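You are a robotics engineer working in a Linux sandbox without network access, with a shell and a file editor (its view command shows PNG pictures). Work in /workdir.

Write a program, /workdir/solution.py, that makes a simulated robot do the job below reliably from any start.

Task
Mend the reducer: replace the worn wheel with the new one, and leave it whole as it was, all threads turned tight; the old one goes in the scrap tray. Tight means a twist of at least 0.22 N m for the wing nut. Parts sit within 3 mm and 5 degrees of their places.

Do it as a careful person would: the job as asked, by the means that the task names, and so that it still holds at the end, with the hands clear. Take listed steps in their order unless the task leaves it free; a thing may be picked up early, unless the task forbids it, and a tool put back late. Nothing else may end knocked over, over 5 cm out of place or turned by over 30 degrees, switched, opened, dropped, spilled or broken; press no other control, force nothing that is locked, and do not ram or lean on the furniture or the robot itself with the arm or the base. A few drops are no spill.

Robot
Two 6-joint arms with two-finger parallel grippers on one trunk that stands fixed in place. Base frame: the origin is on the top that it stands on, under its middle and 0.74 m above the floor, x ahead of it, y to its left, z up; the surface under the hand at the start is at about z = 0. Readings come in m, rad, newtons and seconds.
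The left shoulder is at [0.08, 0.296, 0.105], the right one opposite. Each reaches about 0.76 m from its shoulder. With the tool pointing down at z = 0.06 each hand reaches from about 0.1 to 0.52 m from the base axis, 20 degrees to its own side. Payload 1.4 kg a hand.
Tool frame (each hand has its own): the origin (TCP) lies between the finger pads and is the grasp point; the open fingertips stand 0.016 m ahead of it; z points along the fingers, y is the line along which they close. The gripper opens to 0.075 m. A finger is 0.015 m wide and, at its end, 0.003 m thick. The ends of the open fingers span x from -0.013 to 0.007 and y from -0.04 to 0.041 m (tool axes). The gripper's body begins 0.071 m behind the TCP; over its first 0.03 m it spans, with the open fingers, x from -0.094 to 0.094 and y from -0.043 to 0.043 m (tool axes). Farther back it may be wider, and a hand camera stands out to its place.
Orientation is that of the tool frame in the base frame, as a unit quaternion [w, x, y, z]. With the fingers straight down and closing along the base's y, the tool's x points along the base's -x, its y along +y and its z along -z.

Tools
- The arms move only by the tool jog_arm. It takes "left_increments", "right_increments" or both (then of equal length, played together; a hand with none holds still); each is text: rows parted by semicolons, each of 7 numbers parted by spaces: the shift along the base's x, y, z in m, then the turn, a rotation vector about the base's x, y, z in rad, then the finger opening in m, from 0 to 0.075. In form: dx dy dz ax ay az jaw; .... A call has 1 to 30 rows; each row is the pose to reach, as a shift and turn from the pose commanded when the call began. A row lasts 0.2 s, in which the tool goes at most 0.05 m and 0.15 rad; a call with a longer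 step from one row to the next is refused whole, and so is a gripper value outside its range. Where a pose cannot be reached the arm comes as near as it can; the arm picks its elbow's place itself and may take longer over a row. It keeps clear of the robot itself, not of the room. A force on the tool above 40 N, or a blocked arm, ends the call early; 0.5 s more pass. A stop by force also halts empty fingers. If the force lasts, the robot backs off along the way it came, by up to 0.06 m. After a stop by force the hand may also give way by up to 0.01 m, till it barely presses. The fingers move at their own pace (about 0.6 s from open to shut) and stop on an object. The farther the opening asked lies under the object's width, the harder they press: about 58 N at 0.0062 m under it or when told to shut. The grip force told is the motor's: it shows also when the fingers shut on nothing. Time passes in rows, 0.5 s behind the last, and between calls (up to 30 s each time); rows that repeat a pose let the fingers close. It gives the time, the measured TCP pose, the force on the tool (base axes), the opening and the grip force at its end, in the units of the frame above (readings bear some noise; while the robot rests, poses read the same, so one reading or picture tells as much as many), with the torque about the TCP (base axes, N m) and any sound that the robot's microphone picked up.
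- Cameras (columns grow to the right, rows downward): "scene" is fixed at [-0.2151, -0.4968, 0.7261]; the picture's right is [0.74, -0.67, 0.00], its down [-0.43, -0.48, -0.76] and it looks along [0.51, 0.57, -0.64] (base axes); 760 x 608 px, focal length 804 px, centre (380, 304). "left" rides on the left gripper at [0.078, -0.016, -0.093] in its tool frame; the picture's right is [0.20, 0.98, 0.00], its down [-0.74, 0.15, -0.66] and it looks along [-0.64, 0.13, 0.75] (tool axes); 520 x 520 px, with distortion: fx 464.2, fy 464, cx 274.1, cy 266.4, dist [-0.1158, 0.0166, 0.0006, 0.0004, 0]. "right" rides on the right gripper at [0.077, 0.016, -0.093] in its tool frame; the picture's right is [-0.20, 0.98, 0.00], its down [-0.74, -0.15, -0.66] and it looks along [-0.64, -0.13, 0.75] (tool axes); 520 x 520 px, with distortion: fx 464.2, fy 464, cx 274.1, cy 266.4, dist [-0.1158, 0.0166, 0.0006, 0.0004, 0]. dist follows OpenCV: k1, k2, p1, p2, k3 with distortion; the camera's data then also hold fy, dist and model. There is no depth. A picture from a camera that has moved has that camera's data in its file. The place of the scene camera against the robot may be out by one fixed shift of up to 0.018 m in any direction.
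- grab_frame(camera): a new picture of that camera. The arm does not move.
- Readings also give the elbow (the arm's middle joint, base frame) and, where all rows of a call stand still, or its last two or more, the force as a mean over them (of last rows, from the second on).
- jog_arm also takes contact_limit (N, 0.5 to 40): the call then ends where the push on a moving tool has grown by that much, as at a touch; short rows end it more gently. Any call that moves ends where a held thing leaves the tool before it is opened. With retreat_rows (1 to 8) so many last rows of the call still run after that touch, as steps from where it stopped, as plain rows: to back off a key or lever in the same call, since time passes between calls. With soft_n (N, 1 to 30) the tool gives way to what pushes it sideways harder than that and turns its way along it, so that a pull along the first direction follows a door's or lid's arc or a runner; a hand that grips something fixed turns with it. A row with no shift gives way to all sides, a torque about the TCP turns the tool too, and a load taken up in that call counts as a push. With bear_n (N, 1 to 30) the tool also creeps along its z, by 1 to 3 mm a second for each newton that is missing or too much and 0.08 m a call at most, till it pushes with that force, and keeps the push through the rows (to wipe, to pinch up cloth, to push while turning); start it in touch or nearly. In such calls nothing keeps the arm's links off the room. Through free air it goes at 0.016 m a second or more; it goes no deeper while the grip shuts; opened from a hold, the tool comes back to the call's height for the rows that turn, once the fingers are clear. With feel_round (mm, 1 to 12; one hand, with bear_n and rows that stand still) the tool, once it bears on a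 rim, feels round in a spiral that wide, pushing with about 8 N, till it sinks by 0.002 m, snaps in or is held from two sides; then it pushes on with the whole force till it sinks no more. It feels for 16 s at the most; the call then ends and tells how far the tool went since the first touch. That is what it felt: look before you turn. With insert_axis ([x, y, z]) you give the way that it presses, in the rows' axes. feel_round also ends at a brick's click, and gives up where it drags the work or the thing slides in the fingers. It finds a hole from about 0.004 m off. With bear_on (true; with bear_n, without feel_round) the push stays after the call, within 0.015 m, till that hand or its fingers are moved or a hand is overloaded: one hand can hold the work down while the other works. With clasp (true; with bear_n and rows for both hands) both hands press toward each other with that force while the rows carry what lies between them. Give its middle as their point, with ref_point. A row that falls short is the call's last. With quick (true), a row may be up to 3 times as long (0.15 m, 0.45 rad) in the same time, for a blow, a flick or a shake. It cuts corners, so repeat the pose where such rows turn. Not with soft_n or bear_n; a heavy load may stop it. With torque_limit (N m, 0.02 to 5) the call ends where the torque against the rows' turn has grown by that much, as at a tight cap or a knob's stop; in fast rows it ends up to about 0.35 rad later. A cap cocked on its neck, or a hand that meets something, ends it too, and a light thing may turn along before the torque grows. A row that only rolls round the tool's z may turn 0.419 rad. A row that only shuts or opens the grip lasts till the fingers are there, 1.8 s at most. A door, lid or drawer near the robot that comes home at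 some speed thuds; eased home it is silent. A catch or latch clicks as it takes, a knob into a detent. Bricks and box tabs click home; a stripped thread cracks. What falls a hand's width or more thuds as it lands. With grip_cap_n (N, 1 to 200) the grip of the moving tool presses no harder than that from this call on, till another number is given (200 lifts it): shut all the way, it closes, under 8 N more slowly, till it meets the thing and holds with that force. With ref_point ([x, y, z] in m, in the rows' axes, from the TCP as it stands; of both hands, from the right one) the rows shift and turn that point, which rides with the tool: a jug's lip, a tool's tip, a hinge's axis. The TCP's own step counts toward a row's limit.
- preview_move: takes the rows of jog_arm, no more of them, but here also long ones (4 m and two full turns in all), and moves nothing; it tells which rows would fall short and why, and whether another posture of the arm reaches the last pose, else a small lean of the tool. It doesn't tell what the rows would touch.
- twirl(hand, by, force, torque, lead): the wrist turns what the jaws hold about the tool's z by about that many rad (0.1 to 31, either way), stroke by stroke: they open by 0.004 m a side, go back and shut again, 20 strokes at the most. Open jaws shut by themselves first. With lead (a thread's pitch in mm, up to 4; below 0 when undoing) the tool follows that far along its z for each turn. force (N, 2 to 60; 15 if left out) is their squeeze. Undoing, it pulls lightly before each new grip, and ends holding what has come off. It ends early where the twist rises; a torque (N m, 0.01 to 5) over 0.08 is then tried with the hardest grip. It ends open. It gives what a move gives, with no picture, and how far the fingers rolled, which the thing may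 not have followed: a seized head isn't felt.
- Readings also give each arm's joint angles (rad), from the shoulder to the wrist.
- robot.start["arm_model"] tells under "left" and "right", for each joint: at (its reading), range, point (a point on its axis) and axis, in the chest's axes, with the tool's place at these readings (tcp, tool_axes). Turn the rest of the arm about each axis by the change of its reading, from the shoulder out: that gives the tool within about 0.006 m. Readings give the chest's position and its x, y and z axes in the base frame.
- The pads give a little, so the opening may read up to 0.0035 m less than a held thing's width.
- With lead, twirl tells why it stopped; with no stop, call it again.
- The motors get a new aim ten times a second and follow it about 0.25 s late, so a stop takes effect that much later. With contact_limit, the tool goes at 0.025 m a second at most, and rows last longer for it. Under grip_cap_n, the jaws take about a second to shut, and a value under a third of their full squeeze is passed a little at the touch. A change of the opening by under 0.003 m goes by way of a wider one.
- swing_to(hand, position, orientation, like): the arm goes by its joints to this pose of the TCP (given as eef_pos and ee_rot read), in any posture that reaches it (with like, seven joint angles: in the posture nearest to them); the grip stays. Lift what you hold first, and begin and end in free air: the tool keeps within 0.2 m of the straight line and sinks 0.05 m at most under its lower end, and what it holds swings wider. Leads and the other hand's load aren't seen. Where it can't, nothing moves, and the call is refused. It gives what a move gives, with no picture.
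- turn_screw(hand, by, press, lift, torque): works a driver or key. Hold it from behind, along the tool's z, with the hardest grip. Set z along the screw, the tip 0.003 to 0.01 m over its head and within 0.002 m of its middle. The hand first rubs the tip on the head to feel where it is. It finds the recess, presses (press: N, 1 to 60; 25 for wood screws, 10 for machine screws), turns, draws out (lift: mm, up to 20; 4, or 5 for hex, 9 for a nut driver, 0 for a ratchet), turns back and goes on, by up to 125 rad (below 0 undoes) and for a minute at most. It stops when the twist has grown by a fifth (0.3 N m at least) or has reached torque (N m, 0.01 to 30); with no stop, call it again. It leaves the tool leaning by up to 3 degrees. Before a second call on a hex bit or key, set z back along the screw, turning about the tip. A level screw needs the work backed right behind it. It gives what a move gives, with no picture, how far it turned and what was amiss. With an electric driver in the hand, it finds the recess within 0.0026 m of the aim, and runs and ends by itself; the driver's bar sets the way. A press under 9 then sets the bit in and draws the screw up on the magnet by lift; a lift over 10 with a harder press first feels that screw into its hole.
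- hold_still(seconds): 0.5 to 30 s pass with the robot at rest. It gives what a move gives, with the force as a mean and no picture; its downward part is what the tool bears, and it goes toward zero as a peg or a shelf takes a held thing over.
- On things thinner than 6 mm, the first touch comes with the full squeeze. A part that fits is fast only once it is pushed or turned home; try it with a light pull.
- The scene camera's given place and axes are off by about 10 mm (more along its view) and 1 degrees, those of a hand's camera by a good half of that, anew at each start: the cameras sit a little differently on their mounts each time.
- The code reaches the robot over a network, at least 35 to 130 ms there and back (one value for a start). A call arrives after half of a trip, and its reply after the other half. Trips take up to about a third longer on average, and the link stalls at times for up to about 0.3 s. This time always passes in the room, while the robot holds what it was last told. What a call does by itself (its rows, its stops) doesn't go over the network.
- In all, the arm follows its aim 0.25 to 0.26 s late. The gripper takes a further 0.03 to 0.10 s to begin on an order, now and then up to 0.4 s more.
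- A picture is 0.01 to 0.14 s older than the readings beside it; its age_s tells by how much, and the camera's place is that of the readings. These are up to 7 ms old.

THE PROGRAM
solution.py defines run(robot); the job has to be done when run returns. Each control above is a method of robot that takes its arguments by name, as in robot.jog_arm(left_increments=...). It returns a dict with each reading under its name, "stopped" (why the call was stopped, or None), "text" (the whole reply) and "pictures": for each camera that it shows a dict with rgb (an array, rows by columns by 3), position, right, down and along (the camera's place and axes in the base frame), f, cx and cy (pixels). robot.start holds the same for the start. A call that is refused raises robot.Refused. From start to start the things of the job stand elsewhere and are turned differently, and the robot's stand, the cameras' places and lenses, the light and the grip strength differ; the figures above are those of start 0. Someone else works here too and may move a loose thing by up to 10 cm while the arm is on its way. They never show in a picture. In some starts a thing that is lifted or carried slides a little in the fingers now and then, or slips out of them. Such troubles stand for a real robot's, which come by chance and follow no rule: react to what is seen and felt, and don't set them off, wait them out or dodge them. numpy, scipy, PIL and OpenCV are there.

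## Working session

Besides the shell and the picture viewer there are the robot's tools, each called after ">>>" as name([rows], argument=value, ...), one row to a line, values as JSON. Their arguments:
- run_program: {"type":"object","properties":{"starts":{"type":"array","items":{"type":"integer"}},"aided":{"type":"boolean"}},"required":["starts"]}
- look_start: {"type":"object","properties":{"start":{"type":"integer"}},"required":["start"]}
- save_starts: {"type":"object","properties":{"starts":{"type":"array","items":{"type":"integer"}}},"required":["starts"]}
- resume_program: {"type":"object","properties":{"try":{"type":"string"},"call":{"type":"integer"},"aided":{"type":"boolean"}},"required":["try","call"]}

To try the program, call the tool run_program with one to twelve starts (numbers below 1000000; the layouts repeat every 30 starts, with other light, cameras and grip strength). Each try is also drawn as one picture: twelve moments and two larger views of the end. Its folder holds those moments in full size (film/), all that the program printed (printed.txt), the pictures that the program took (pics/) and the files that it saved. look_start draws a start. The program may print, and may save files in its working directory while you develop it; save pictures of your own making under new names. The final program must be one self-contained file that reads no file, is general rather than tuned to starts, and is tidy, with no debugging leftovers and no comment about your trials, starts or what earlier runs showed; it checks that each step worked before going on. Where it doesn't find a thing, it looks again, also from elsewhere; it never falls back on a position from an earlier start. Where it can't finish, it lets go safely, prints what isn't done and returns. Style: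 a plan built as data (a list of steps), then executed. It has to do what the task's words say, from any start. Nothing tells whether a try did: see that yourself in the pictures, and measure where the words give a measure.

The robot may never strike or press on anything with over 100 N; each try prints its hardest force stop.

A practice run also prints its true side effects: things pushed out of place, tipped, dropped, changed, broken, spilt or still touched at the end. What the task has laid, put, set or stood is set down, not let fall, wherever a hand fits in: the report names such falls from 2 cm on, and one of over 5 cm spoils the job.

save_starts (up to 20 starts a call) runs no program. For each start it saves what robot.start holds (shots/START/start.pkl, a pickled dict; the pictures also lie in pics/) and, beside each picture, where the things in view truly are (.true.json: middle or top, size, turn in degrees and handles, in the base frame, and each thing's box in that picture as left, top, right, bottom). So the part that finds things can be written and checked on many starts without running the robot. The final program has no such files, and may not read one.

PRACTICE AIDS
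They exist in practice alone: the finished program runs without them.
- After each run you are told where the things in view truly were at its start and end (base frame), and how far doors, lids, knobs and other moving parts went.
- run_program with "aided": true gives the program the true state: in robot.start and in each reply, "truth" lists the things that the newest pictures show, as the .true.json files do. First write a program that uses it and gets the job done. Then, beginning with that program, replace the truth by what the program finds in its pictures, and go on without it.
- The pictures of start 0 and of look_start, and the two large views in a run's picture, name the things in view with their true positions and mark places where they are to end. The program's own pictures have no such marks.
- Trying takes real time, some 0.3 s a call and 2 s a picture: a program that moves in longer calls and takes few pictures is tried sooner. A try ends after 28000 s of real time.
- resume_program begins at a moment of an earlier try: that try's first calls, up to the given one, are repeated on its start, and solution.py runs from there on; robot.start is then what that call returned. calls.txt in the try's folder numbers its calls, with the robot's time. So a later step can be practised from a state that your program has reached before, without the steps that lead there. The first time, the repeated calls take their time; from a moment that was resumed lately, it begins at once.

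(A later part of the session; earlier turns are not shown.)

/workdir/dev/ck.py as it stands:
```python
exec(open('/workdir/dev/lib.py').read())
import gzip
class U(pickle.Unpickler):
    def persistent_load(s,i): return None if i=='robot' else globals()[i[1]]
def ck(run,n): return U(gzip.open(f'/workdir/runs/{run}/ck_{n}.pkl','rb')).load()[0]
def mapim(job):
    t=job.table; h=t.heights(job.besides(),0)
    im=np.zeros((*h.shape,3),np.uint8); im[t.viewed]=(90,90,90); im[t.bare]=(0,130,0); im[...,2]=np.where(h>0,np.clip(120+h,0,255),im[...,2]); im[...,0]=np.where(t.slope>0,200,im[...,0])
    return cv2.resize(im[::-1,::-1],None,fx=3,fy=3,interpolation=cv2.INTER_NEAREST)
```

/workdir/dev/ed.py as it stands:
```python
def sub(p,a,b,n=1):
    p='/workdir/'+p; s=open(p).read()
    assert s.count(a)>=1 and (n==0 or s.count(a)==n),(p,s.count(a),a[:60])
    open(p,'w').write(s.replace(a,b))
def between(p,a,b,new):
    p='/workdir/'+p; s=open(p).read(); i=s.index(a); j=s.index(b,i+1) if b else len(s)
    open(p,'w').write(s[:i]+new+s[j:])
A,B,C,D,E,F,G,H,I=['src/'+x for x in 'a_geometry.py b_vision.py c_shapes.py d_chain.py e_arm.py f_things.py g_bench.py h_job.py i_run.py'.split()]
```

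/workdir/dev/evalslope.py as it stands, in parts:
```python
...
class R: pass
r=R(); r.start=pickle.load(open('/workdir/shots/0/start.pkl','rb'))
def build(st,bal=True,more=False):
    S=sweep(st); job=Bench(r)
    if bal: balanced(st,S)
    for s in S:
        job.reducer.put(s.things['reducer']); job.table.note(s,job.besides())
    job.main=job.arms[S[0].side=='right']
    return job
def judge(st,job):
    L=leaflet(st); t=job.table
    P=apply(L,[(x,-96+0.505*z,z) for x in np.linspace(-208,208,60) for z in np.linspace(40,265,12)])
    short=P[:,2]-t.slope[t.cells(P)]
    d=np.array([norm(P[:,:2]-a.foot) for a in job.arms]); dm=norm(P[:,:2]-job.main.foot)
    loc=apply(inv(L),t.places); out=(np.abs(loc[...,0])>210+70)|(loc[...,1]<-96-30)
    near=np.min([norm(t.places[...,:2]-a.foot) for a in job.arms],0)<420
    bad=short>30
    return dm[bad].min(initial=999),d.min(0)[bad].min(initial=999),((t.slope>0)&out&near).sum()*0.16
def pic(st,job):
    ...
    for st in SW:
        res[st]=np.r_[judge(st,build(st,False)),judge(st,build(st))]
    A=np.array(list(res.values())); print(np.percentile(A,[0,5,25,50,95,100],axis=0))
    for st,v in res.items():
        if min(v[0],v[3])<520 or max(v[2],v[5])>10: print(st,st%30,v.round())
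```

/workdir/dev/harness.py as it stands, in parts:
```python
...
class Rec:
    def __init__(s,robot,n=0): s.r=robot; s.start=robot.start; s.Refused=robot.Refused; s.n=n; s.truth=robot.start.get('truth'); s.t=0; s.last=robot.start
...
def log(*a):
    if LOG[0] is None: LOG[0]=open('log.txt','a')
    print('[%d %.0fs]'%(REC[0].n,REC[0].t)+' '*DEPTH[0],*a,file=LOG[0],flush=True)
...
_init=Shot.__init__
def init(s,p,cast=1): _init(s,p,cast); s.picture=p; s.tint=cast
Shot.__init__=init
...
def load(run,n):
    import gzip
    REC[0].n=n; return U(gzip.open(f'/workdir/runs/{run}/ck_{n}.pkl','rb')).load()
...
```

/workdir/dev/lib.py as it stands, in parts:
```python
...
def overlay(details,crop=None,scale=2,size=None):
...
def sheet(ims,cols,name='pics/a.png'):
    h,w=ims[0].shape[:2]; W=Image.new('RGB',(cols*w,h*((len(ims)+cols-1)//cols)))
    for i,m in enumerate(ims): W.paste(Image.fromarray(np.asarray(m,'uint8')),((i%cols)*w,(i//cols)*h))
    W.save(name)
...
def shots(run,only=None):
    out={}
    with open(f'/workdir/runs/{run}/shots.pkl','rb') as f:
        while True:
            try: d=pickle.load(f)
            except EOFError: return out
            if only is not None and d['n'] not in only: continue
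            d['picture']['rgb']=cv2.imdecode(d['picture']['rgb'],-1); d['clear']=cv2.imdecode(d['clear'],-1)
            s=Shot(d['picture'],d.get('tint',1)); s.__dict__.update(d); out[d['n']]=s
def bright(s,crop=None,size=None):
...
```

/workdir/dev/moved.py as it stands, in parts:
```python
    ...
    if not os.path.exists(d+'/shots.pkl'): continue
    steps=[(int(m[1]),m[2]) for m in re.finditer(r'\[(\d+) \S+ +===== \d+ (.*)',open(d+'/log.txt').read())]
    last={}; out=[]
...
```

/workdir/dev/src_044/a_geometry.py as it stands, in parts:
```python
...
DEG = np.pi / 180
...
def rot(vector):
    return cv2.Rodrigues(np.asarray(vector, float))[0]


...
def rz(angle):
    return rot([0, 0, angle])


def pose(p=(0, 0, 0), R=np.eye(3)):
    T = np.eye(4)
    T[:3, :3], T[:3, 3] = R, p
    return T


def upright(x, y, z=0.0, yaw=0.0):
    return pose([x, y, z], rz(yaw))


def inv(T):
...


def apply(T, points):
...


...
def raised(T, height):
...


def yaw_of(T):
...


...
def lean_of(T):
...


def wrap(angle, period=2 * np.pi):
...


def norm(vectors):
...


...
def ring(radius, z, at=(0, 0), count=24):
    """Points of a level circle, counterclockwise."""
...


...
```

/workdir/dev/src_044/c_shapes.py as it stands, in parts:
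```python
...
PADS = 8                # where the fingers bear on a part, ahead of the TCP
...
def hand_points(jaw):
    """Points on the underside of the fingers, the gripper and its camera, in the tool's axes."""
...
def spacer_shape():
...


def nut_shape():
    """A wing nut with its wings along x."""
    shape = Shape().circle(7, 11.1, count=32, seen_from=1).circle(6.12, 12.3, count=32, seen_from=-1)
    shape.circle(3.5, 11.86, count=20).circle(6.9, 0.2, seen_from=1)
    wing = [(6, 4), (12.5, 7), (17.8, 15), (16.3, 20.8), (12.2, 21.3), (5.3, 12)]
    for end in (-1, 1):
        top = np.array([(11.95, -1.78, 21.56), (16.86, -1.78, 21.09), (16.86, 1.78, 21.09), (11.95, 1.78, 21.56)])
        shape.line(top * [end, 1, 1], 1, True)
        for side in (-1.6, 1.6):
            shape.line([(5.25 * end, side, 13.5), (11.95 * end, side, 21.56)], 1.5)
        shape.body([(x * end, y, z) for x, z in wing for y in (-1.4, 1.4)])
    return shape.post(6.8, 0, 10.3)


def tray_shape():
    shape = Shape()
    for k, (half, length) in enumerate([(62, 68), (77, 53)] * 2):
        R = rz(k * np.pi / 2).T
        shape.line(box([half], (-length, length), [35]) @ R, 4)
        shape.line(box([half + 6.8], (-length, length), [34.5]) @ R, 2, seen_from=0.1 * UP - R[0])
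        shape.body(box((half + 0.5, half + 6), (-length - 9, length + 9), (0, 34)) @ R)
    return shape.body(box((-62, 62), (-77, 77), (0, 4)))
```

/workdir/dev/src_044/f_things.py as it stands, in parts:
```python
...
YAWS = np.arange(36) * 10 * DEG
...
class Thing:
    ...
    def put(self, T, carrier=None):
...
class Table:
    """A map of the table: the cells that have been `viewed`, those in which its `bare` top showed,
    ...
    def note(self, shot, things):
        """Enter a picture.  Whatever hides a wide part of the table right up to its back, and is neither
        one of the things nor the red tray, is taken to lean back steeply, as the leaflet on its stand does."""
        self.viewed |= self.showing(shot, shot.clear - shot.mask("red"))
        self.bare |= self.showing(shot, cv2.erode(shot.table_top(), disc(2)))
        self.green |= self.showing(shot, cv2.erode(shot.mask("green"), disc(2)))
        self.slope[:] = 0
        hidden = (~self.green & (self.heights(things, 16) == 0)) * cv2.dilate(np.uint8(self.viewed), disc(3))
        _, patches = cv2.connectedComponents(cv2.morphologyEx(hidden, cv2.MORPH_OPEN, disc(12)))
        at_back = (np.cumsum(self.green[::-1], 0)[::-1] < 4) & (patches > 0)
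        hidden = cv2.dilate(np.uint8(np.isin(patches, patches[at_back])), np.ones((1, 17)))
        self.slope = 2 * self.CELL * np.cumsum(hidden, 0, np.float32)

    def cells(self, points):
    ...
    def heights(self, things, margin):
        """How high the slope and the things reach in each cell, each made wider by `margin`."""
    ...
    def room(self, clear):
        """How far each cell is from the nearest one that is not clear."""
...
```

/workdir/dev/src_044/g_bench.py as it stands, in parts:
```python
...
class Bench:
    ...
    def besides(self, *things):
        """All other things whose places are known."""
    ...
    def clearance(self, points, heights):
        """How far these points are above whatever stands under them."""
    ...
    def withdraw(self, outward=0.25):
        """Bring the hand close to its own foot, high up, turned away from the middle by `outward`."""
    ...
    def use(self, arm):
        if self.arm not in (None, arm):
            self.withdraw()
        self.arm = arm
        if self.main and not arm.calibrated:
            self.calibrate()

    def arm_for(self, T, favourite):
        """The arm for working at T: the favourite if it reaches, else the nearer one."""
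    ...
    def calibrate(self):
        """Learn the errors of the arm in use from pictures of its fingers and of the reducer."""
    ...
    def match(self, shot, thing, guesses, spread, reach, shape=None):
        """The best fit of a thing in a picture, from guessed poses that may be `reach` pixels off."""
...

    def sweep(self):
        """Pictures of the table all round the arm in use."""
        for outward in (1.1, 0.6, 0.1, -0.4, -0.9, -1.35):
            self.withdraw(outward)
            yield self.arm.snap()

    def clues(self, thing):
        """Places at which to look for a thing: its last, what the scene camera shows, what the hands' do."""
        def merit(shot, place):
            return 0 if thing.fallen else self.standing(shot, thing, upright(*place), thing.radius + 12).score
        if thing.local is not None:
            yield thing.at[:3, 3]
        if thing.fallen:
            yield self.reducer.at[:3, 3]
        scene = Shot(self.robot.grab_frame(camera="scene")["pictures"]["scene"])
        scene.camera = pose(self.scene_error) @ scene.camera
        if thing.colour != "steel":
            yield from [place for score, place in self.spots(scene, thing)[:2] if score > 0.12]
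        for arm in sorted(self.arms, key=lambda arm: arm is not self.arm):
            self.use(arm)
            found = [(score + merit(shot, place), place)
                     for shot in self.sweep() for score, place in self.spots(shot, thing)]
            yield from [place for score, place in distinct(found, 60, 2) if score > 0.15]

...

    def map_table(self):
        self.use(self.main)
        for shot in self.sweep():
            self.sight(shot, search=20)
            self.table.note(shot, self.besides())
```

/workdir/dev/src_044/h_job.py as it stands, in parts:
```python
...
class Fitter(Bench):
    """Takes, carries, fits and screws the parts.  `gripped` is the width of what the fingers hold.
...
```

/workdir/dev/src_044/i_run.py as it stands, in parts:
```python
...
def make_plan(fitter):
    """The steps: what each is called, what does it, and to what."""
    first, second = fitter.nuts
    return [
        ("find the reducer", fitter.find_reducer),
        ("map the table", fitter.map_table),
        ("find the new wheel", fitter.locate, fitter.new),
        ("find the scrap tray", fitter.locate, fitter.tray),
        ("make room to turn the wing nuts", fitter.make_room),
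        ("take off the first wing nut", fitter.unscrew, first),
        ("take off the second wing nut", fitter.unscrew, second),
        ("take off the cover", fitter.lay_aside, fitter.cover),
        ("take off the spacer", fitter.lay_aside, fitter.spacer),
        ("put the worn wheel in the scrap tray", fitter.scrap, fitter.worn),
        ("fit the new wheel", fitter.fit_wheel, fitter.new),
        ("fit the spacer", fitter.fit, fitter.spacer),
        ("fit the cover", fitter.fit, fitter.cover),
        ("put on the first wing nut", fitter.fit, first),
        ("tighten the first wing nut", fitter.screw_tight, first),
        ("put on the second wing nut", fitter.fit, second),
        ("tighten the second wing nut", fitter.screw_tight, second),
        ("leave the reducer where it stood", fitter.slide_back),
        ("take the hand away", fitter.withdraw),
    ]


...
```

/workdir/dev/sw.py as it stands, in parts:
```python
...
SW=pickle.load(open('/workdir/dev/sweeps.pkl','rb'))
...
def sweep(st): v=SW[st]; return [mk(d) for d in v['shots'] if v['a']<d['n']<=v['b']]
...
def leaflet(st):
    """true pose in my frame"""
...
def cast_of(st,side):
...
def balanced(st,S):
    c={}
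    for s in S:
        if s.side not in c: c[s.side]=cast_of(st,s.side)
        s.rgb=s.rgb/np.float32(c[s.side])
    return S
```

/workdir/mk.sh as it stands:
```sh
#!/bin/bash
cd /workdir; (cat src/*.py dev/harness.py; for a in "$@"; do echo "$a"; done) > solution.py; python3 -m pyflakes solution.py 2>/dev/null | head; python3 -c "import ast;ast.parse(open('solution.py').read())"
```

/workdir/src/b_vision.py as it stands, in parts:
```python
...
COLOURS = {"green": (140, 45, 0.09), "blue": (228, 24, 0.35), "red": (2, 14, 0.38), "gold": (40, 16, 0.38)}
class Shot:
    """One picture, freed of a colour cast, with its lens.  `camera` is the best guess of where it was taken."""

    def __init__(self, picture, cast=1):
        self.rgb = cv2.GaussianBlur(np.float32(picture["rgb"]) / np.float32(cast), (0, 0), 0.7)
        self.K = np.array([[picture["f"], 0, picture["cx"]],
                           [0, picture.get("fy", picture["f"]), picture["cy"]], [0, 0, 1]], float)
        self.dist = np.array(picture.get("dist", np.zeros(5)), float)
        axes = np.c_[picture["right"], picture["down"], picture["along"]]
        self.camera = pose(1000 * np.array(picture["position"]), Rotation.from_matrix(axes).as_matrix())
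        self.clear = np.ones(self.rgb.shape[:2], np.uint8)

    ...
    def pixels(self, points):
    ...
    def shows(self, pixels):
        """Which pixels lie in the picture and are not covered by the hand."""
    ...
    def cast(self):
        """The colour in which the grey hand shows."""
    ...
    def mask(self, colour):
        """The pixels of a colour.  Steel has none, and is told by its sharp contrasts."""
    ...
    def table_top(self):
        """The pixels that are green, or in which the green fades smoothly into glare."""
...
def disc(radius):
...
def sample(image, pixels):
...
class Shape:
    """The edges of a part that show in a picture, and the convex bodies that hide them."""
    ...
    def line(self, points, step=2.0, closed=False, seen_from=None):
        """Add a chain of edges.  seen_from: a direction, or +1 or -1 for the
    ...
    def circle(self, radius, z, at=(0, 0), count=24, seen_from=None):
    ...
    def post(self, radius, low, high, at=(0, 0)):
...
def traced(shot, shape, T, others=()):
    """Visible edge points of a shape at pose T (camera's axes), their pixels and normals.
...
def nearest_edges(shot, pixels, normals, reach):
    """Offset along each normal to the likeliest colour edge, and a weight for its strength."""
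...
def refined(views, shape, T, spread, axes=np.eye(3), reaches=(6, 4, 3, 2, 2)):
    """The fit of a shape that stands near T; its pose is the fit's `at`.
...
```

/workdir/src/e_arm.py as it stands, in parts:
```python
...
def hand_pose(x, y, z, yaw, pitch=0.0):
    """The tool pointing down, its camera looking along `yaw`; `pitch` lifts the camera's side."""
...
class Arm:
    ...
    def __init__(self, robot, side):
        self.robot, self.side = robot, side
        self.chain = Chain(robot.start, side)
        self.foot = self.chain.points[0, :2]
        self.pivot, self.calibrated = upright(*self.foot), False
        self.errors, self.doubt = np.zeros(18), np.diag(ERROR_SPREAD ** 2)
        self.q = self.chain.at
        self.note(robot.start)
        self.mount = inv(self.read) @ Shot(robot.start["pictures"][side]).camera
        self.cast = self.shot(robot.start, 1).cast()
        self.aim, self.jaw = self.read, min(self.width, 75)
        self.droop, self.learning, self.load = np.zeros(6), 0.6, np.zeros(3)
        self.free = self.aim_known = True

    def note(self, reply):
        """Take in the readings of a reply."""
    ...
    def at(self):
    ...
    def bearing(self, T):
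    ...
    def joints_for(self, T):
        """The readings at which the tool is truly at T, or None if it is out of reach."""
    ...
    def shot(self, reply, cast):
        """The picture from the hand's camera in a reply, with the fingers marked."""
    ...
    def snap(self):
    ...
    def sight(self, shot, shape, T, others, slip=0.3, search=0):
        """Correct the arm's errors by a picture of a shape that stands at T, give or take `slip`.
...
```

View /workdir/pics/a.png

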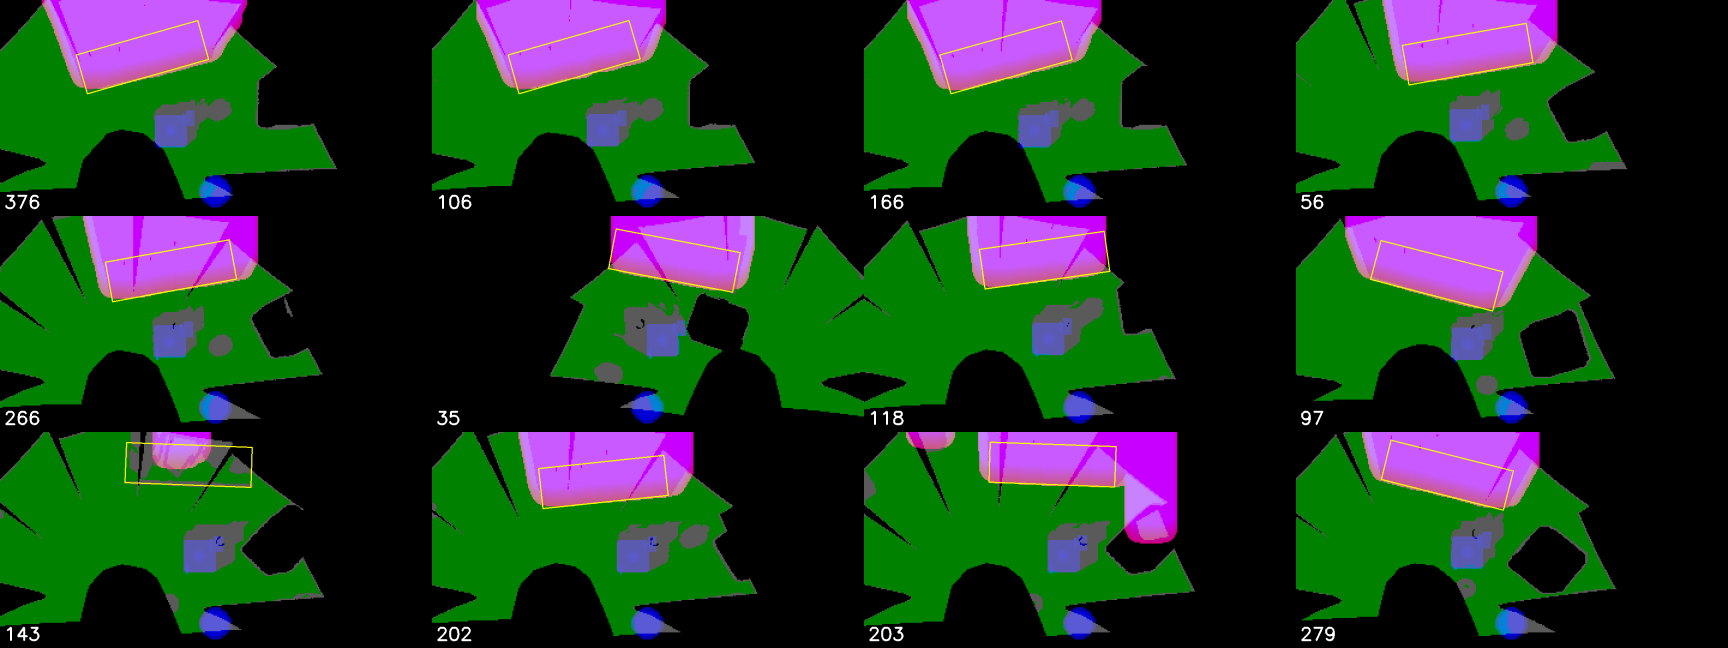

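```bash
cd /workdir && cat > /tmp/b.py <<'E'
exec(open('/workdir/dev/sw.py').read())
for st in (143,155):
    S=sweep(st); s=S[3]; print(st,cast_of(st,s.side),np.percentile(s.rgb.reshape(-1,3),[90,95,99],axis=0))
E
python3 /tmp/b.py; for r in 029 030 031 032 033 034 038; do python3 dev/moved.py $r | grep leaflet | cut -c1-200; done
```

```text
143 [1.16 0.97 0.87] [[136.43 120.84 119.18]
 [251.11 225.93 202.03]
 [254.65 242.3  216.75]]
155 [1.08 1.01 0.91] [[208.12 144.99 153.27]
 [253.92 253.42 237.68]
 [254.89 254.82 254.18]]
runs/031_start157 worn wheel 239-249 [1, -1, 73, 0]; leaflet 249-255 [2, 0, 0, 0]; worn wheel 249-258 [-11, 221, -76, 131]; new wheel 270-274 [0, -1, 9, 0]; new wheel 274-280 [111, 42, 60, 102]; side 
runs/031_start160 worn wheel 220-230 [1, -1, 73, 0]; worn wheel 230-236 [136, 22, -76, -101]; leaflet 230-236 [7, -1, 0, 1]; new wheel 250-256 [0, -1, 8, 0]; new wheel 256-262 [20, 81, 45, 30]; side c
runs/031_start163 worn wheel 225-235 [1, -2, 71, 0]; worn wheel 235-241 [142, 16, -83, 155]; leaflet 235-241 [4, 1, 0, 0]; new wheel 258-262 [2, 0, 7, 0]; new wheel 262-264 [-143, 107, 1, 77]; new whe
runs/031_start183 side cover 70-82 [34, -20, 0, 0]; reducer housing 70-82 [34, -19, 0, 0]; side cover 88-99 [-5, 4, 0, 0]; reducer housing 88-99 [-5, 4, 0, 0]; worn wheel 272-282 [2, -3, 73, 1]; worn 
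runs/032_start190 leaflet 621-635 [19, -1, 0, 4]
runs/032_start191 side cover 68-87 [17, -64, 0, -1]; reducer housing 68-87 [17, -63, 0, -1]; leaflet 141-143 [4, -2, 0, 0]; leaflet 176-178 [2, 0, 0, 0]; leaflet 215-217 [13, -2, 8, 0]; leaflet 217-21
runs/032_start192 leaflet 243-245 [10, 7, 0, -3]
runs/032_start194 leaflet 354-365 [11, 4, 0, 2]
runs/032_start196 leaflet 526-537 [2, 0, 0, 0]
runs/032_start213 side cover 68-82 [29, -16, 0, 0]; reducer housing 68-82 [29, -16, 0, 0]; leaflet 415-429 [17, 1, 0, -3]
runs/033_start192 leaflet 1243-1254 [13, 2, 0, -2]; leaflet 1254-1261 [3, 0, 0, 0]
runs/033_start194 side cover 867-869 [23, 70, 0, -2]; leaflet 931-945 [6, 0, 0, -1]; leaflet 945-952 [13, -1, 0, -2]
runs/033_start204 leaflet 307-312 [2, 0, 0, 0]
```

```bash
cd /workdir && cat > /tmp/e.py <<'E'
exec(open('/workdir/dev/ed.py').read())
sub(B,'''        self.rgb = cv2.GaussianBlur(np.float32(picture["rgb"]) / np.float32(cast), (0, 0), 0.7)
''','''        self.rgb = cv2.GaussianBlur(np.float32(np.minimum(picture["rgb"] / cast, 255 / cast.max())), (0, 0), 0.7)
''')
sub(B,'def __init__(self, picture, cast=1):','def __init__(self, picture, cast=np.ones(3)):')
sub(E,'self.shot(robot.start, 1)','self.shot(robot.start, np.ones(3))')
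sub('dev/harness.py','def init(s,p,cast=1)','def init(s,p,cast=np.ones(3))')
sub('dev/lib.py',"d.get('tint',1)","d.get('tint',np.ones(3))")
sub('dev/sw.py',"s.rgb=s.rgb/np.float32(c[s.side])","s.rgb=Shot(s.picture,c[s.side]).rgb")
E
python3 /tmp/e.py; cat > /tmp/b.py <<'E'
exec(open('/workdir/dev/sw.py').read())
# share of the leaflet's pixels, and of the table's, that pass as green, for several thresholds
rows=[]
TH=[(140,45,0.09),(150,30,0.09),(150,30,0.12),(150,30,0.15),(150,22,0.12)]
for st in SW:
    L=leaflet(st); S=balanced(st,sweep(st))
    sheetpts=apply(L,[(x,-96+0.5*z,z) for x in np.linspace(-195,195,120) for z in np.linspace(20,100,20)])
    tab=Table().places[::2,::2].reshape(-1,3)
    acc=np.zeros((len(TH),2)); n=np.zeros(2)
    for s in S:
        px=s.pixels(sheetpts); px=px[s.shows(px)]
        COLOURS['green']=TH[0]; top=s.table_top()
        n+=len(px),top.sum()
        for i,t in enumerate(TH):
            COLOURS['green']=t; m=s.mask('green')
            acc[i]+=sample(cv2.erode(m,disc(2)),px[None]).sum() if len(px) else 0,m.sum()
    rows.append(np.r_[st,(acc/n).T.ravel()])
R=np.array(rows); np.set_printoptions(precision=3); print(np.percentile(R,[0,5,50,95,100],axis=0)); print(R[np.argsort(-R[:,1])[:4]])
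E
python3 /tmp/b.py
```

```text
[[  4.      0.      0.      0.      0.      0.      0.928   0.927   0.894   0.829   0.89 ]
 [ 38.9     0.      0.      0.      0.      0.      0.954   0.951   0.904   0.846   0.903]
 [196.5     0.      0.      0.      0.      0.      0.985   0.983   0.951   0.9     0.949]
 [375.35    0.      0.      0.      0.      0.      0.999   0.997   0.985   0.951   0.982]
 [382.      0.      0.      0.      0.      0.      1.      0.998   0.993   0.965   0.991]]
[[15.     0.     0.     0.     0.     0.     0.969  0.967  0.926  0.882  0.924]
 [22.     0.     0.     0.     0.     0.     0.983  0.982  0.95   0.9    0.947]
 [ 4.     0.     0.     0.     0.     0.     0.985  0.98   0.968  0.944  0.964]
 [30.     0.     0.     0.     0.     0.     0.989  0.987  0.964  0.911  0.962]]
```

```bash
cd /workdir && cat > /tmp/e.py <<'E'
exec(open('/workdir/dev/ed.py').read())
sub(F,'''        hidden = cv2.dilate(np.uint8(np.isin(patches, patches[at_back])), np.ones((1, 17)))
        self.slope = 2 * self.CELL * np.cumsum(hidden, 0, np.float32)
''','''        hidden &= cv2.dilate(np.uint8(np.isin(patches, patches[at_back])), disc(5))
        self.slope = 2 * self.CELL * np.cumsum(cv2.dilate(hidden, np.ones((1, 15))), 0, np.float32)
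''')
sub('dev/evalslope.py',"res[st]=np.r_[judge(st,build(st,False)),judge(st,build(st))]","res[st]=np.tile(judge(st,build(st)),2)")
sub('dev/evalslope.py',"return dm[bad].min(initial=999),d.min(0)[bad].min(initial=999),","return dm[bad].min(initial=999),short[dm<520].max(initial=-99),")
sub('dev/evalslope.py',"max(v[2],v[5])>10","max(v[2],v[5])>35")
E
python3 /tmp/e.py; python3 dev/evalslope.py
```

```text
[[533.02  -7.     0.   533.02  -7.     0.  ]
 [615.    -2.64   0.   615.    -2.64   0.  ]
 [999.     3.64   0.   999.     3.64   0.  ]
 [999.     6.27   0.   999.     6.27   0.  ]
 [999.    18.14  28.49 999.    18.14  28.49]
 [999.    28.55 376.8  999.    28.55 376.8 ]]
32 2 [999.   9.  46. 999.   9.  46.]
152 2 [999.   6.  52. 999.   6.  52.]
203 23 [999.   1. 377. 999.   1. 377.]
```

```bash
cd /workdir && cat > /tmp/e.py <<'E'
exec(open('/workdir/dev/ed.py').read())
sub(G,'''        if self.main and not arm.calibrated:
            self.calibrate()
''','''        if self.main and not arm.calibrated:
            self.calibrate()
            self.sweep()
''')
between(G,'    def sweep(self):','    def clues','''    def sweep(self):
        """Pictures of the table all round the arm in use; they go into the map if the arm knows its place."""
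        shots = []
        for outward in (1.1, 0.6, 0.1, -0.4, -0.9, -1.35):
            self.withdraw(outward)
            shots.append(self.arm.snap())
            if self.arm.calibrated:
                self.sight(shots[-1], search=20)
                self.table.note(shots[-1], self.besides())
        return shots

''')
between(G,'\n    def map_table(self):','','')
sub(I,'''        ("find the reducer", fitter.find_reducer),
        ("map the table", fitter.map_table),
''','''        ("find the reducer and map the table", fitter.find_reducer),
''')
E
cp -r src dev/src_tint; for d in runs/041_*; do echo $d; grep -c DROP $d/log.txt; tail -4 $d/printed.txt | cut -c1-120 | head -2; grep -m1 "sight True" $d/log.txt | grep -o "TRUE.*"; done
```

```text
runs/041_start319
1
fit the spacer: the left arm cannot reach a pose
 TRUE [255 259 0] y-48.0 l90
TRUE [220 150 4] y-180.0 l0
runs/041_start320
1
fit the spacer: the spacer is not to be seen
 TRUE [339 200 -1] y-62.0 l34
TRUE [220 100 4] y-180.0 l0
runs/041_start321
2
fit the spacer: the spacer is not to be seen

TRUE [220 150 4] y-180.0 l0
runs/041_start322
2
put on the second wing nut: no arm can move the second wing nut
 TRUE [297 52 0] y78.0 l0
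TRUE [220 50 4] y-180.0 l0
runs/041_start324
2
fit the spacer: no arm can move the spacer
 TRUE [271 251 0] y-61.0 l0
TRUE [220 150 4] y-180.0 l0
runs/041_start325
3
put on the first wing nut: no arm can move the first wing nut
 TRUE [240 240 0] y161.0 l0
TRUE [220 150 4] y-180.0 l0
runs/041_start326
3
put on the first wing nut: no arm can move the first wing nut
 TRUE [251 257 0] y159.0 l0
TRUE [220 150 4] y-180.0 l0
runs/041_start327
1
put on the first wing nut: no arm can move the first wing nut
 TRUE [228 227 0] y159.0 l0
TRUE [220 150 4] y-180.0 l0
runs/041_start328
2
fit the spacer: the spacer is not to be seen
 TRUE [262 143 52] y-77.0 l0
TRUE [220 100 4] y-180.0 l0
runs/041_start331
5
take off the spacer: test drop
fit the spacer: test drop
TRUE [220 50 4] y-180.0 l0
```

```bash
cd /workdir && cat > /tmp/e.py <<'E'
exec(open('/workdir/dev/ed.py').read())
sub(G,'''        if self.main and not arm.calibrated:
            self.calibrate()
''','''        if self.main and not arm.calibrated:
            self.calibrate()
            if arm is not self.main:
                self.sweep()
''')
between(G,'    def sweep(self):','    def clues','''    def sweep(self):
        """Pictures of the table all round the arm in use; they go into the map once the arm knows its errors."""
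        shots = []
        for outward in (1.1, 0.6, 0.1, -0.4, -0.9, -1.35):
            self.withdraw(outward)
            shots.append(self.arm.snap())
            if self.arm.calibrated:
                self.sight(shots[-1], search=20)
                self.table.note(shots[-1], self.besides())
        return shots

''')
between(G,'\n    def map_table(self):','','\n\n')
sub(I,'fitter.map_table','fitter.sweep')
E
python3 /tmp/e.py; tail -12 src/g_bench.py | cat -A | cut -c1-80 | tail -5
cat > /tmp/c2.py <<'E'
# gather pictures that show a light part lying loose after a fall (any run with truth)
exec(open('/workdir/dev/ck.py').read())
import re
out=[]
for d in sorted(glob.glob('/workdir/runs/0[2-4]*')):
    run=d.split('/')[-1]
    if not os.path.exists(d+'/shots.pkl') or not os.path.exists(d+'/log.txt'): continue
    seen={}
    with open(d+'/shots.pkl','rb') as f:
        while True:
            try: s=pickle.load(f)
            except Exception: break
            if s['width']<70: continue
            sh=next((t for t in s['truth'] or [] if t['name']=='keyed shaft' and 'centre' in t),None)
            if sh: shaft=sh
            for t in s['truth'] or []:
                if t['name'] in('wing nut','steel spacer') and 'centre' in t:
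                    c=np.array(t['centre'])*1000; rel=c[:2]-np.array(shaft['centre'][:2])*1000
                    onpeg=norm(rel)<3 or abs(norm(rel)-56.6)<2 and abs(abs(rel[0])-40)<3
                    if not onpeg and (t['tilt']>8 or t['foot_top_z'][0]>0.006 or np.abs(rel).max()<95):
                        key=(t['name'],*np.round(c/10).astype(int),round(t['tilt']/20))
                        s.pop('marks',None); seen.setdefault(key,dict(run=run,t=t,shaft=shaft,shots=[]))['shots'].append(s)
    for k,v in seen.items():
        v['shots']=v['shots'][:14]; out.append(v); print(len(out)-1,run,v['t']['name'],v['t']['centre'],v['t']['tilt'],[s['n'] for s in v['shots']][:6])
pickle.dump(out,open('/workdir/dev/light.pkl','wb'))
E
python3 /tmp/c2.py
```

```text
        for score, place in self.spots(Shot(self.robot.start["pictures"]["scene"
            if score > 0.4 and norm(self.reducer.at[:3, 3] - place) < 80:$
                self.scene_error = self.reducer.at[:3, 3] - place$
$
$
0 030_start153 wing nut [0.137, 0.194, 0.069] 0 [163]
1 030_start153 wing nut [0.212, 0.11, 0.069] 0 [177, 228, 243, 259, 262]
2 030_start153 wing nut [0.138, 0.195, 0.069] 0 [195, 198, 213, 228, 243, 259]
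3 030_start153 wing nut [0.215, 0.11, 0.069] 0 [277, 292, 309, 327, 330, 347]
4 030_start153 wing nut [0.146, 0.199, 0.069] 0 [292, 309, 327, 330, 347, 365]
5 030_start161 wing nut [0.125, 0.23, 0.069] 0 [183, 186, 215, 229, 246, 249]
6 030_start161 wing nut [0.21, 0.155, 0.069] 0 [215]
7 030_start161 wing nut [0.21, 0.154, 0.069] 0 [246, 249, 263, 278, 294, 311]
8 030_start161 wing nut [0.123, 0.224, 0.069] 0 [278, 294, 311, 314, 328, 342]
9 031_start152 wing nut [0.259, 0.284, 0.013] 58 [290, 292, 294, 296]
10 031_start157 wing nut [0.245, 0.286, 0.007] 90 [255, 258, 260, 262, 264, 280]
11 031_start159 wing nut [0.25, 0.298, 0.007] 90 [224, 226, 230, 251, 259, 275]
12 031_start162 wing nut [0.07, 0.07, 0.007] 90 [273, 275, 277, 279, 281, 301]
13 031_start162 wing nut [0.166, 0.256, 0.006] 114 [301, 303, 305, 307]
14 031_start183 wing nut [0.288, 0.273, 0.007] 90 [349, 351, 353, 355]
15 033_start191 wing nut [0.226, 0.093, 0.069] 0 [101, 103, 107, 134, 139, 156]
16 033_start191 wing nut [0.226, 0.093, 0.075] 0 [728]
17 033_start191 wing nut [0.145, 0.234, 0.069] 0 [804]
18 033_start191 wing nut [0.204, 0.138, 0.069] 0 [804]
19 033_start191 wing nut [0.142, 0.249, 0.069] 0 [821]
20 033_start191 wing nut [0.202, 0.153, 0.069] 0 [821]
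21 034_start221 wing nut [0.135, 0.243, 0.069] 0 [580]
22 040_start143 wing nut [0.304, 0.063, 0.011] 0 [178, 184, 206, 212]
23 040_start269 wing nut [0.296, 0.147, 0.011] 0 [178, 184, 204, 210]
24 040_start315 wing nut [0.31, 0.184, 0.011] 0 [171, 177, 198, 204]
25 040_start316 wing nut [0.241, 0.235, 0.007] 90 [174, 202, 214]
26 040_start316 wing nut [0.381, 0.225, 0.006] 114 [174, 180, 202, 204, 206, 208]
27 040_start317 wing nut [0.333, -0.25, 0.006] 114 [161, 167, 190, 197]
28 041_start319 steel spacer [0.255, 0.259, 0.011] 90 [372, 374, 376, 378, 385, 387]
29 041_start320 steel spacer [0.339, 0.2, 0.011] 34 [372, 374, 376, 378, 385, 387]
30 041_start321 wing nut [0.25, 0.234, 0.011] 0 [117, 119, 150, 156, 174, 180]
31 041_start321 steel spacer [0.304, 0.27, 0.016] 0 [318, 320, 322, 324, 327, 329]
32 041_start322 wing nut [0.297, 0.052, 0.011] 0 [173, 175, 181, 202, 208, 228]
33 041_start325 wing nut [0.24, 0.24, 0.011] 0 [478, 496, 514, 532, 550, 568]
34 041_start326 steel spacer [0.263, 0.223, 0.006] 0 [221, 223, 226, 229, 285, 323]
35 041_start326 steel spacer [0.149, 0.061, 0.006] 0 [343]
36 041_start327 wing nut [0.228, 0.227, 0.011] 0 [423, 425, 443, 461, 479, 497]
37 041_start328 wing nut [0.31, 0.133, 0.011] 0 [171, 173, 175, 181, 202, 208]
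38 041_start328 steel spacer [0.262, 0.143, 0.058] 0 [225, 227, 231, 234, 236, 238]
39 043_start327 wing nut [0.228, 0.227, 0.011] 0 [404, 420, 424, 440, 444, 460]
40 045_start376 wing nut [0.236, 0.222, 0.011] 0 [440, 442, 444, 446, 448, 452]
```

```bash
cd /workdir && cat > dev/li.py <<'E'
exec(open('/workdir/dev/ck.py').read())
LI=pickle.load(open('/workdir/dev/light.pkl','rb')); CASTS={}
def raw(d,cast=np.ones(3)):
    d=dict(d); d['picture']={**d['picture'],'rgb':cv2.imdecode(d['picture']['rgb'],-1)}; d['clear']=cv2.imdecode(d['clear'],-1)
    s=Shot(d['picture'],cast); s.__dict__.update(d); return s
def cast_of(run,side):
    if (run,side) not in CASTS:
        with open(f'/workdir/runs/{run}/shots.pkl','rb') as f:
            while (d:=pickle.load(f))['side']!=side or d['width']<70: pass
        CASTS[run,side]=raw(d).cast()
    return CASTS[run,side]
def case(i): return [raw(d,cast_of(LI[i]['run'],d['side'])) for d in LI[i]['shots']]
def centre(i,s):
    v=LI[i]; r=v['shaft']; mine=s.things['reducer']; y=r['yaw']*DEG; y=yaw_of(mine)+wrap(y-yaw_of(mine),np.pi/2)
    if abs(wrap(y-yaw_of(mine)))>0.12: y=yaw_of(mine)
    return apply(mine@inv(upright(*np.array(r['centre'][:2])*1000,0,y)),np.array(v['t']['centre'])*1000)
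class R: pass
r=R(); r.start=pickle.load(open('/workdir/shots/0/start.pkl','rb'))
def bench(i,s):
    job=Fitter(r); job.arm=job.main=job.arms[s.side=='right']; job.arm.calibrated=True
    for t in job.things:
        t.put(s.things[t.name])
    c=job.cover
    if norm(c.at[:2,3]-job.reducer.at[:2,3])<3: job.put(c,c.at,job.reducer)
    else: job.put(c,c.at)
    if 'spacer' in LI[i]['t']['name']: part=job.spacer
    else:
        ts=[np.array(t['centre'][:2])*1000-np.array(LI[i]['shaft']['centre'][:2])*1000+job.reducer.at[:2,3] for t in s.truth if t['name']=='wing nut' and 'centre' in t and t['centre']!=LI[i]['t']['centre']]
        p=centre(i,s); part=max(job.nuts,key=lambda n:min([norm(n.at[:2,3]-t) for t in ts],default=0)*10-norm(n.at[:3,3]-p))
    return job,part
E
cat > /tmp/a.py <<'E'
exec(open('/workdir/dev/li.py').read())
ims=[];ms=[]
for i in (9,10,13,25,26,28,29,31,38,40):
    S=case(i); s=min(S,key=lambda s:norm(s.pixels(centre(i,s))-(260,170))); p=s.pixels(centre(i,s))
    M=np.array([[1,0,90-p[0]],[0,1,90-p[1]]],float)
    ims.append(cv2.warpAffine((255*(s.rgb/255)**.75).astype('uint8'),M,(180,180)))
    m=np.dstack([s.mask('steel')*255,s.mask('green')*150,s.mask('blue')*255]).astype('uint8'); ms.append(cv2.warpAffine(m,M,(180,180)))
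sheet(ims+ms,10)
E
python3 /tmp/a.py
```

```text
(no output)
```

View /workdir/pics/a.png

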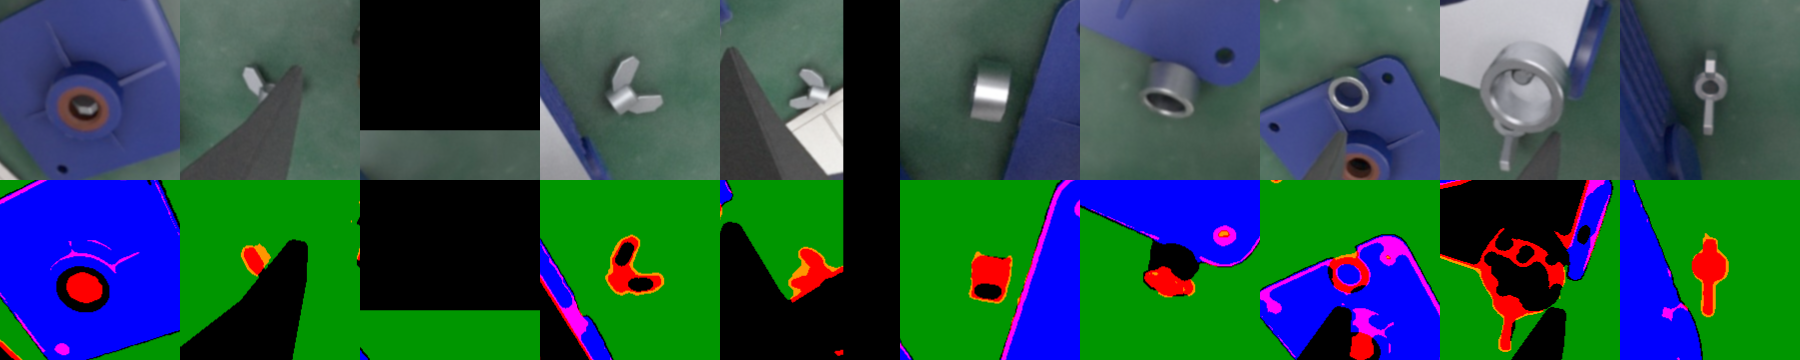

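```bash
cd /workdir && cat > /tmp/a.py <<'E'
exec(open('/workdir/dev/ck.py').read())
import re,time
rng=np.random.default_rng(0)
def ckat(run,name):
    n=int(re.search(r'\[(\d+) \S+ +===== \d+ '+name,open(f'/workdir/runs/{run}/log.txt').read())[1]); return ck(run,n)
def feasible(job,part,spans,rolls,extra,margin,thr):
    arm=job.main; H=job.table.heights(job.besides(part),margin)+0.1; C=[]
    for h,w,yaws in spans:
        pts=hand_points(w+extra); pts=pts[(np.abs(pts[:,1])>(w+extra)/2)|(pts[:,2]<-55)]
        for yaw in yaws:
            for pitch in range(-60,41,10):
                for roll in rolls:
                    T=part.at@hand_pose(0,0,h,yaw,pitch*DEG)@pose(R=rot([roll*DEG,0,0]))@pose([0,0,-PADS])
                    if lean_of(T)<130*DEG: continue
                    T=raised(T,np.clip(-apply(T,pts)[:,2].min(),0,4))
                    P=apply(T,pts)
                    if job.clearance(P,H)>thr and job.clearance(apply(T@pose([0,0,-25]),pts),H)>thr and norm(P[:,:2]-arm.foot).min()>60: C.append((abs(pitch)+2*abs(roll),T))
    for _,T in sorted(C,key=lambda c:c[0]):
        if abs(wrap(yaw_of(T)-arm.bearing(T)))<2.3 and arm.joints_for(T) is not None and arm.joints_for(T@pose([0,0,-25])) is not None: return True
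    return False
for run in('045_start372','045_start373'):
  for name,pn in(('put on the first wing nut',0),('fit the spacer',3)):
    job=ckat(run,name); part=job.parts[pn]; H=job.table.heights([job.reducer],0); room=job.table.room(H==0); res=[]
    while len(res)<60:
        T=job.reducer.at@upright(*rng.uniform(-115,115,2),0,rng.uniform(0,7))
        P=apply(T,np.vstack(part.shape.bodies))
        if np.abs((inv(job.reducer.at)@T)[:2,3]).max()<55 or room[job.table.cells(T[:3,3])]>45 or job.table.heights(job.besides(part),0)[job.table.cells(P)].max()>0: continue
        part.put(T)
        hub=[(9.8,12.7,YAWS[::18])] if pn==0 else [(9.5,20.9,YAWS[::2])]; both=hub+[(15,35.6,YAWS[9::18])]*(pn==0)
        res.append([feasible(job,part,hub,[0],16,4,-1),feasible(job,part,both,[0],16,4,-1),feasible(job,part,both,[0],10,0,-1),feasible(job,part,both,[0,-12,12],10,0,-1),feasible(job,part,both,[0,-12,12,-24,24],10,4,-1),feasible(job,part,both,[0,-12,12,-24,24],10,0,-1)])
    print(run,part.name,np.mean(res,0))
E
time python3 /tmp/a.py
```

```text
045_start372 first wing nut [0.37 0.55 0.67 0.75 0.65 0.82]
045_start372 spacer [0.75 0.75 0.88 0.93 0.85 0.93]
045_start373 first wing nut [0.53 0.8  0.92 0.97 0.95 0.98]
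045_start373 spacer [0.97 0.97 0.98 1.   0.97 1.  ]
real	0m31.577s
user	0m31.675s
sys	0m0.064s
```

```bash
cd /workdir && cat > /tmp/e.py <<'E'
exec(open('/workdir/dev/ed.py').read())
sub(C,'''def nut_shape():
    """A wing nut with its wings along x."""
''','''def fallen_spacer_shape():
    return spacer_shape().circle(10.68, 0, count=40, seen_from=-1).circle(7.8, 0.6, count=32)


WING = [(6, 4), (12.5, 7), (17.8, 15), (16.3, 20.8), (12.2, 21.3), (5.3, 12)]


def nut_shape():
    """A wing nut with its wings along x."""
''')
sub(C,'''    wing = [(6, 4), (12.5, 7), (17.8, 15), (16.3, 20.8), (12.2, 21.3), (5.3, 12)]
''','')
sub(C,'for x, z in wing for y','for x, z in WING for y')
sub(C,'''def tray_shape():''','''def fallen_nut_shape():
    shape = nut_shape().circle(6.6, 0, seen_from=-1)
    for end, side in itertools.product((-1, 1), (-1.5, 1.5)):
        shape.line([(x * end, side, z) for x, z in WING[:4]], 1.2, seen_from=[0, side, 0])
    return shape


def tray_shape():''')
E
python3 /tmp/e.py; cat > /tmp/a.py <<'E'
exec(open('/workdir/dev/li.py').read())
def resting(part,place,R):
    P=np.vstack(part.shape.bodies)@R.T
    return pose(place-np.r_[(P.min(0)+P.max(0))[:2]/2,P[:,2].min()],R)
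ims=[]
for i in (10,11,12,14,25,26,27,28,29):
    S=case(i); S=[s for s in S if s.shows(s.pixels(centre(i,s)+ring(15,0,count=6))).all()]
    for s in sorted(S,key=lambda s:norm(s.camera[:3,3]-centre(i,s)))[:2]:
        job,part=bench(i,s); c=centre(i,s)*[1,1,0]; sh=fallen_spacer_shape() if part is job.spacer else fallen_nut_shape()
        fits=[job.match(s,part,[resting(part,c,rz(y)@rot([l*DEG,0,0])) for y in YAWS],(4,4,2.5,3,3,5),50,sh) for l in((0,35,90) if part is job.spacer else (0,90,114))]
        f=max(fits,key=lambda f:f.score); print(i,s.n,LI[i]['t']['tilt'],'d%.0f'%norm(s.camera[:3,3]-c),['%.2f/%d'%(f.score,f.count) for f in fits],'%.0f'%(lean_of(f.at)/DEG),apply(f.at,[0,0,part.height/2])-centre(i,s))
        rows,px,nm=traced(s,sh,inv(s.camera)@f.at); ims.append(overlay([(s,rows,px,nm,*nearest_edges(s,px,nm,2))],size=250))
sheet(ims,6)
E
python3 /tmp/a.py
```

```text
10 258 90 d257 ['0.36/157', '0.57/163', '0.60/163'] 115 [ 1.83 -0.68 -1.6 ]
11 277 90 d263 ['0.26/160', '0.36/135', '0.33/171'] 91 [-18.08 -22.28  -0.8 ]
11 230 90 d274 ['0.46/122', '0.55/155', '0.53/169'] 93 [-0.75  1.05 -0.71]
14 351 90 d247 ['0.49/158', '0.51/140', '0.34/116'] 87 [ 0.63 -0.16  1.65]
14 353 90 d271 ['0.00/0', '0.00/0', '0.00/0'] 0 [ -5.68 -41.59   4.  ]
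25 174 90 d234 ['0.27/155', '0.72/158', '0.42/129'] 90 [ 0.81  0.06 -1.06]
25 214 90 d236 ['0.31/156', '0.74/157', '0.41/124'] 89 [ 0.85  0.4  -1.17]
26 202 114 d343 ['0.38/150', '0.51/155', '0.67/150'] 115 [ 0.37  0.38 -0.24]
28 376 90 d170 ['0.30/84', '0.38/85', '0.68/87'] 91 [-0.3  -0.1   1.63]
28 372 90 d176 ['0.34/85', '0.38/82', '0.68/86'] 91 [ 0.1  -1.02  0.28]
29 397 34 d189 ['0.42/77', '0.71/87', '0.66/85'] 34 [ 0.01 -0.36 -0.47]
29 423 34 d189 ['0.25/85', '0.78/85', '0.66/86'] 34 [-1.47  0.3   0.12]
```

View /workdir/pics/a.png

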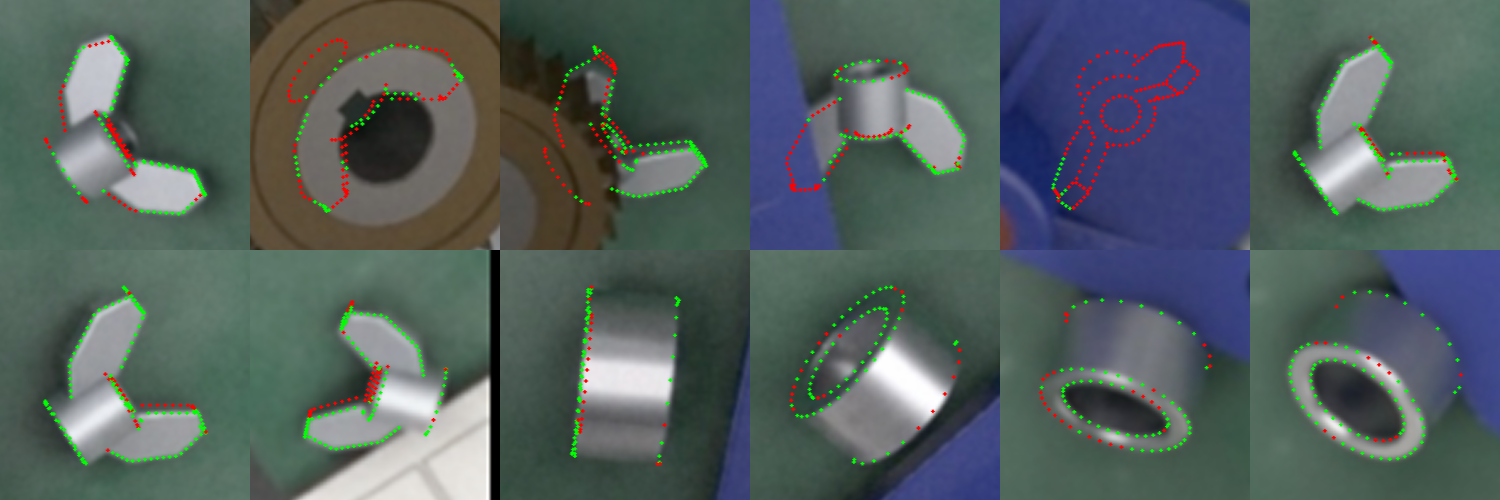

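```bash
cd /workdir && cat > /tmp/a.py <<'E'
exec(open('/workdir/dev/li.py').read())
def resting(part,place,R):
    P=np.vstack(part.shape.bodies)@R.T
    return pose(place-np.r_[(P.min(0)+P.max(0))[:2]/2,P[:,2].min()],R)
def nut(p):
    shape=Shape().circle(p[12],p[13],count=32).circle(p[14],p[15],count=32).post(6.8,0.3,11.3)
    for end,side in itertools.product((-1,1),repeat=2):
        shape.line([(x*end,1.5*side,z) for x,z in np.reshape(p[:12],(6,2))],1.2,seen_from=[0,side,0])
    return shape
def spc(p):
    shape=Shape().post(10.8,0.3,11.7)
    for s in(-1,1): shape.circle(p[0],6+s*p[1],count=40).circle(p[2],6+s*p[3],count=32)
    return shape
for make,p,cases in((nut,np.r_[np.ravel(WING),7,0.2,6.8,11.6],[(10,258),(25,174),(25,214),(26,202)]),(spc,np.r_[10.9,5.8,7.8,5.8],[(28,376),(28,372),(28,374),(28,378),(29,397),(29,423),(29,372)])):
    D=[]
    for i,n in cases:
        s=next(s for s in case(i) if s.n==n); job,part=bench(i,s); c=centre(i,s)*[1,1,0]
        f=job.match(s,part,[resting(part,c,rz(y)@rot([LI[i]['t']['tilt']*DEG,0,0])) for y in YAWS],(4,4,2.5,3,3,5),50,make(p)); D.append((s,f.at)); print(i,n,'%.2f'%f.score)
    def sc(p):
        sh=make(p); return np.array([refined([(s,())],sh,T,(2,2,1.5,2,2,3),reaches=(3,2)).score for s,T in D])
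    best=sc(p).mean()
    for step in(0.5,0.5,0.25):
        for k in range(len(p)):
            for d in(step,-step):
                q=p.copy(); q[k]+=d; v=sc(q).mean()
                if v>best+0.003: p,best=q,v
    print(p,sc(p))
E
python3 /tmp/a.py
```

```text
10 258 0.72
25 174 0.70
25 214 0.71
26 202 0.66
[ 6.25  4.   12.75  7.   17.8  15.   16.8  20.8  11.7  21.8   4.8  12.5   6.5   0.2   5.8  10.6 ] [0.86 0.97 0.97 0.91]
28 376 0.80
28 372 0.71
28 374 0.76
28 378 0.73
29 397 0.73
29 423 0.72
29 372 0.83
[10.9  5.8  7.8  5.8] [0.79 0.71 0.76 0.73 0.74 0.73 0.83]
```

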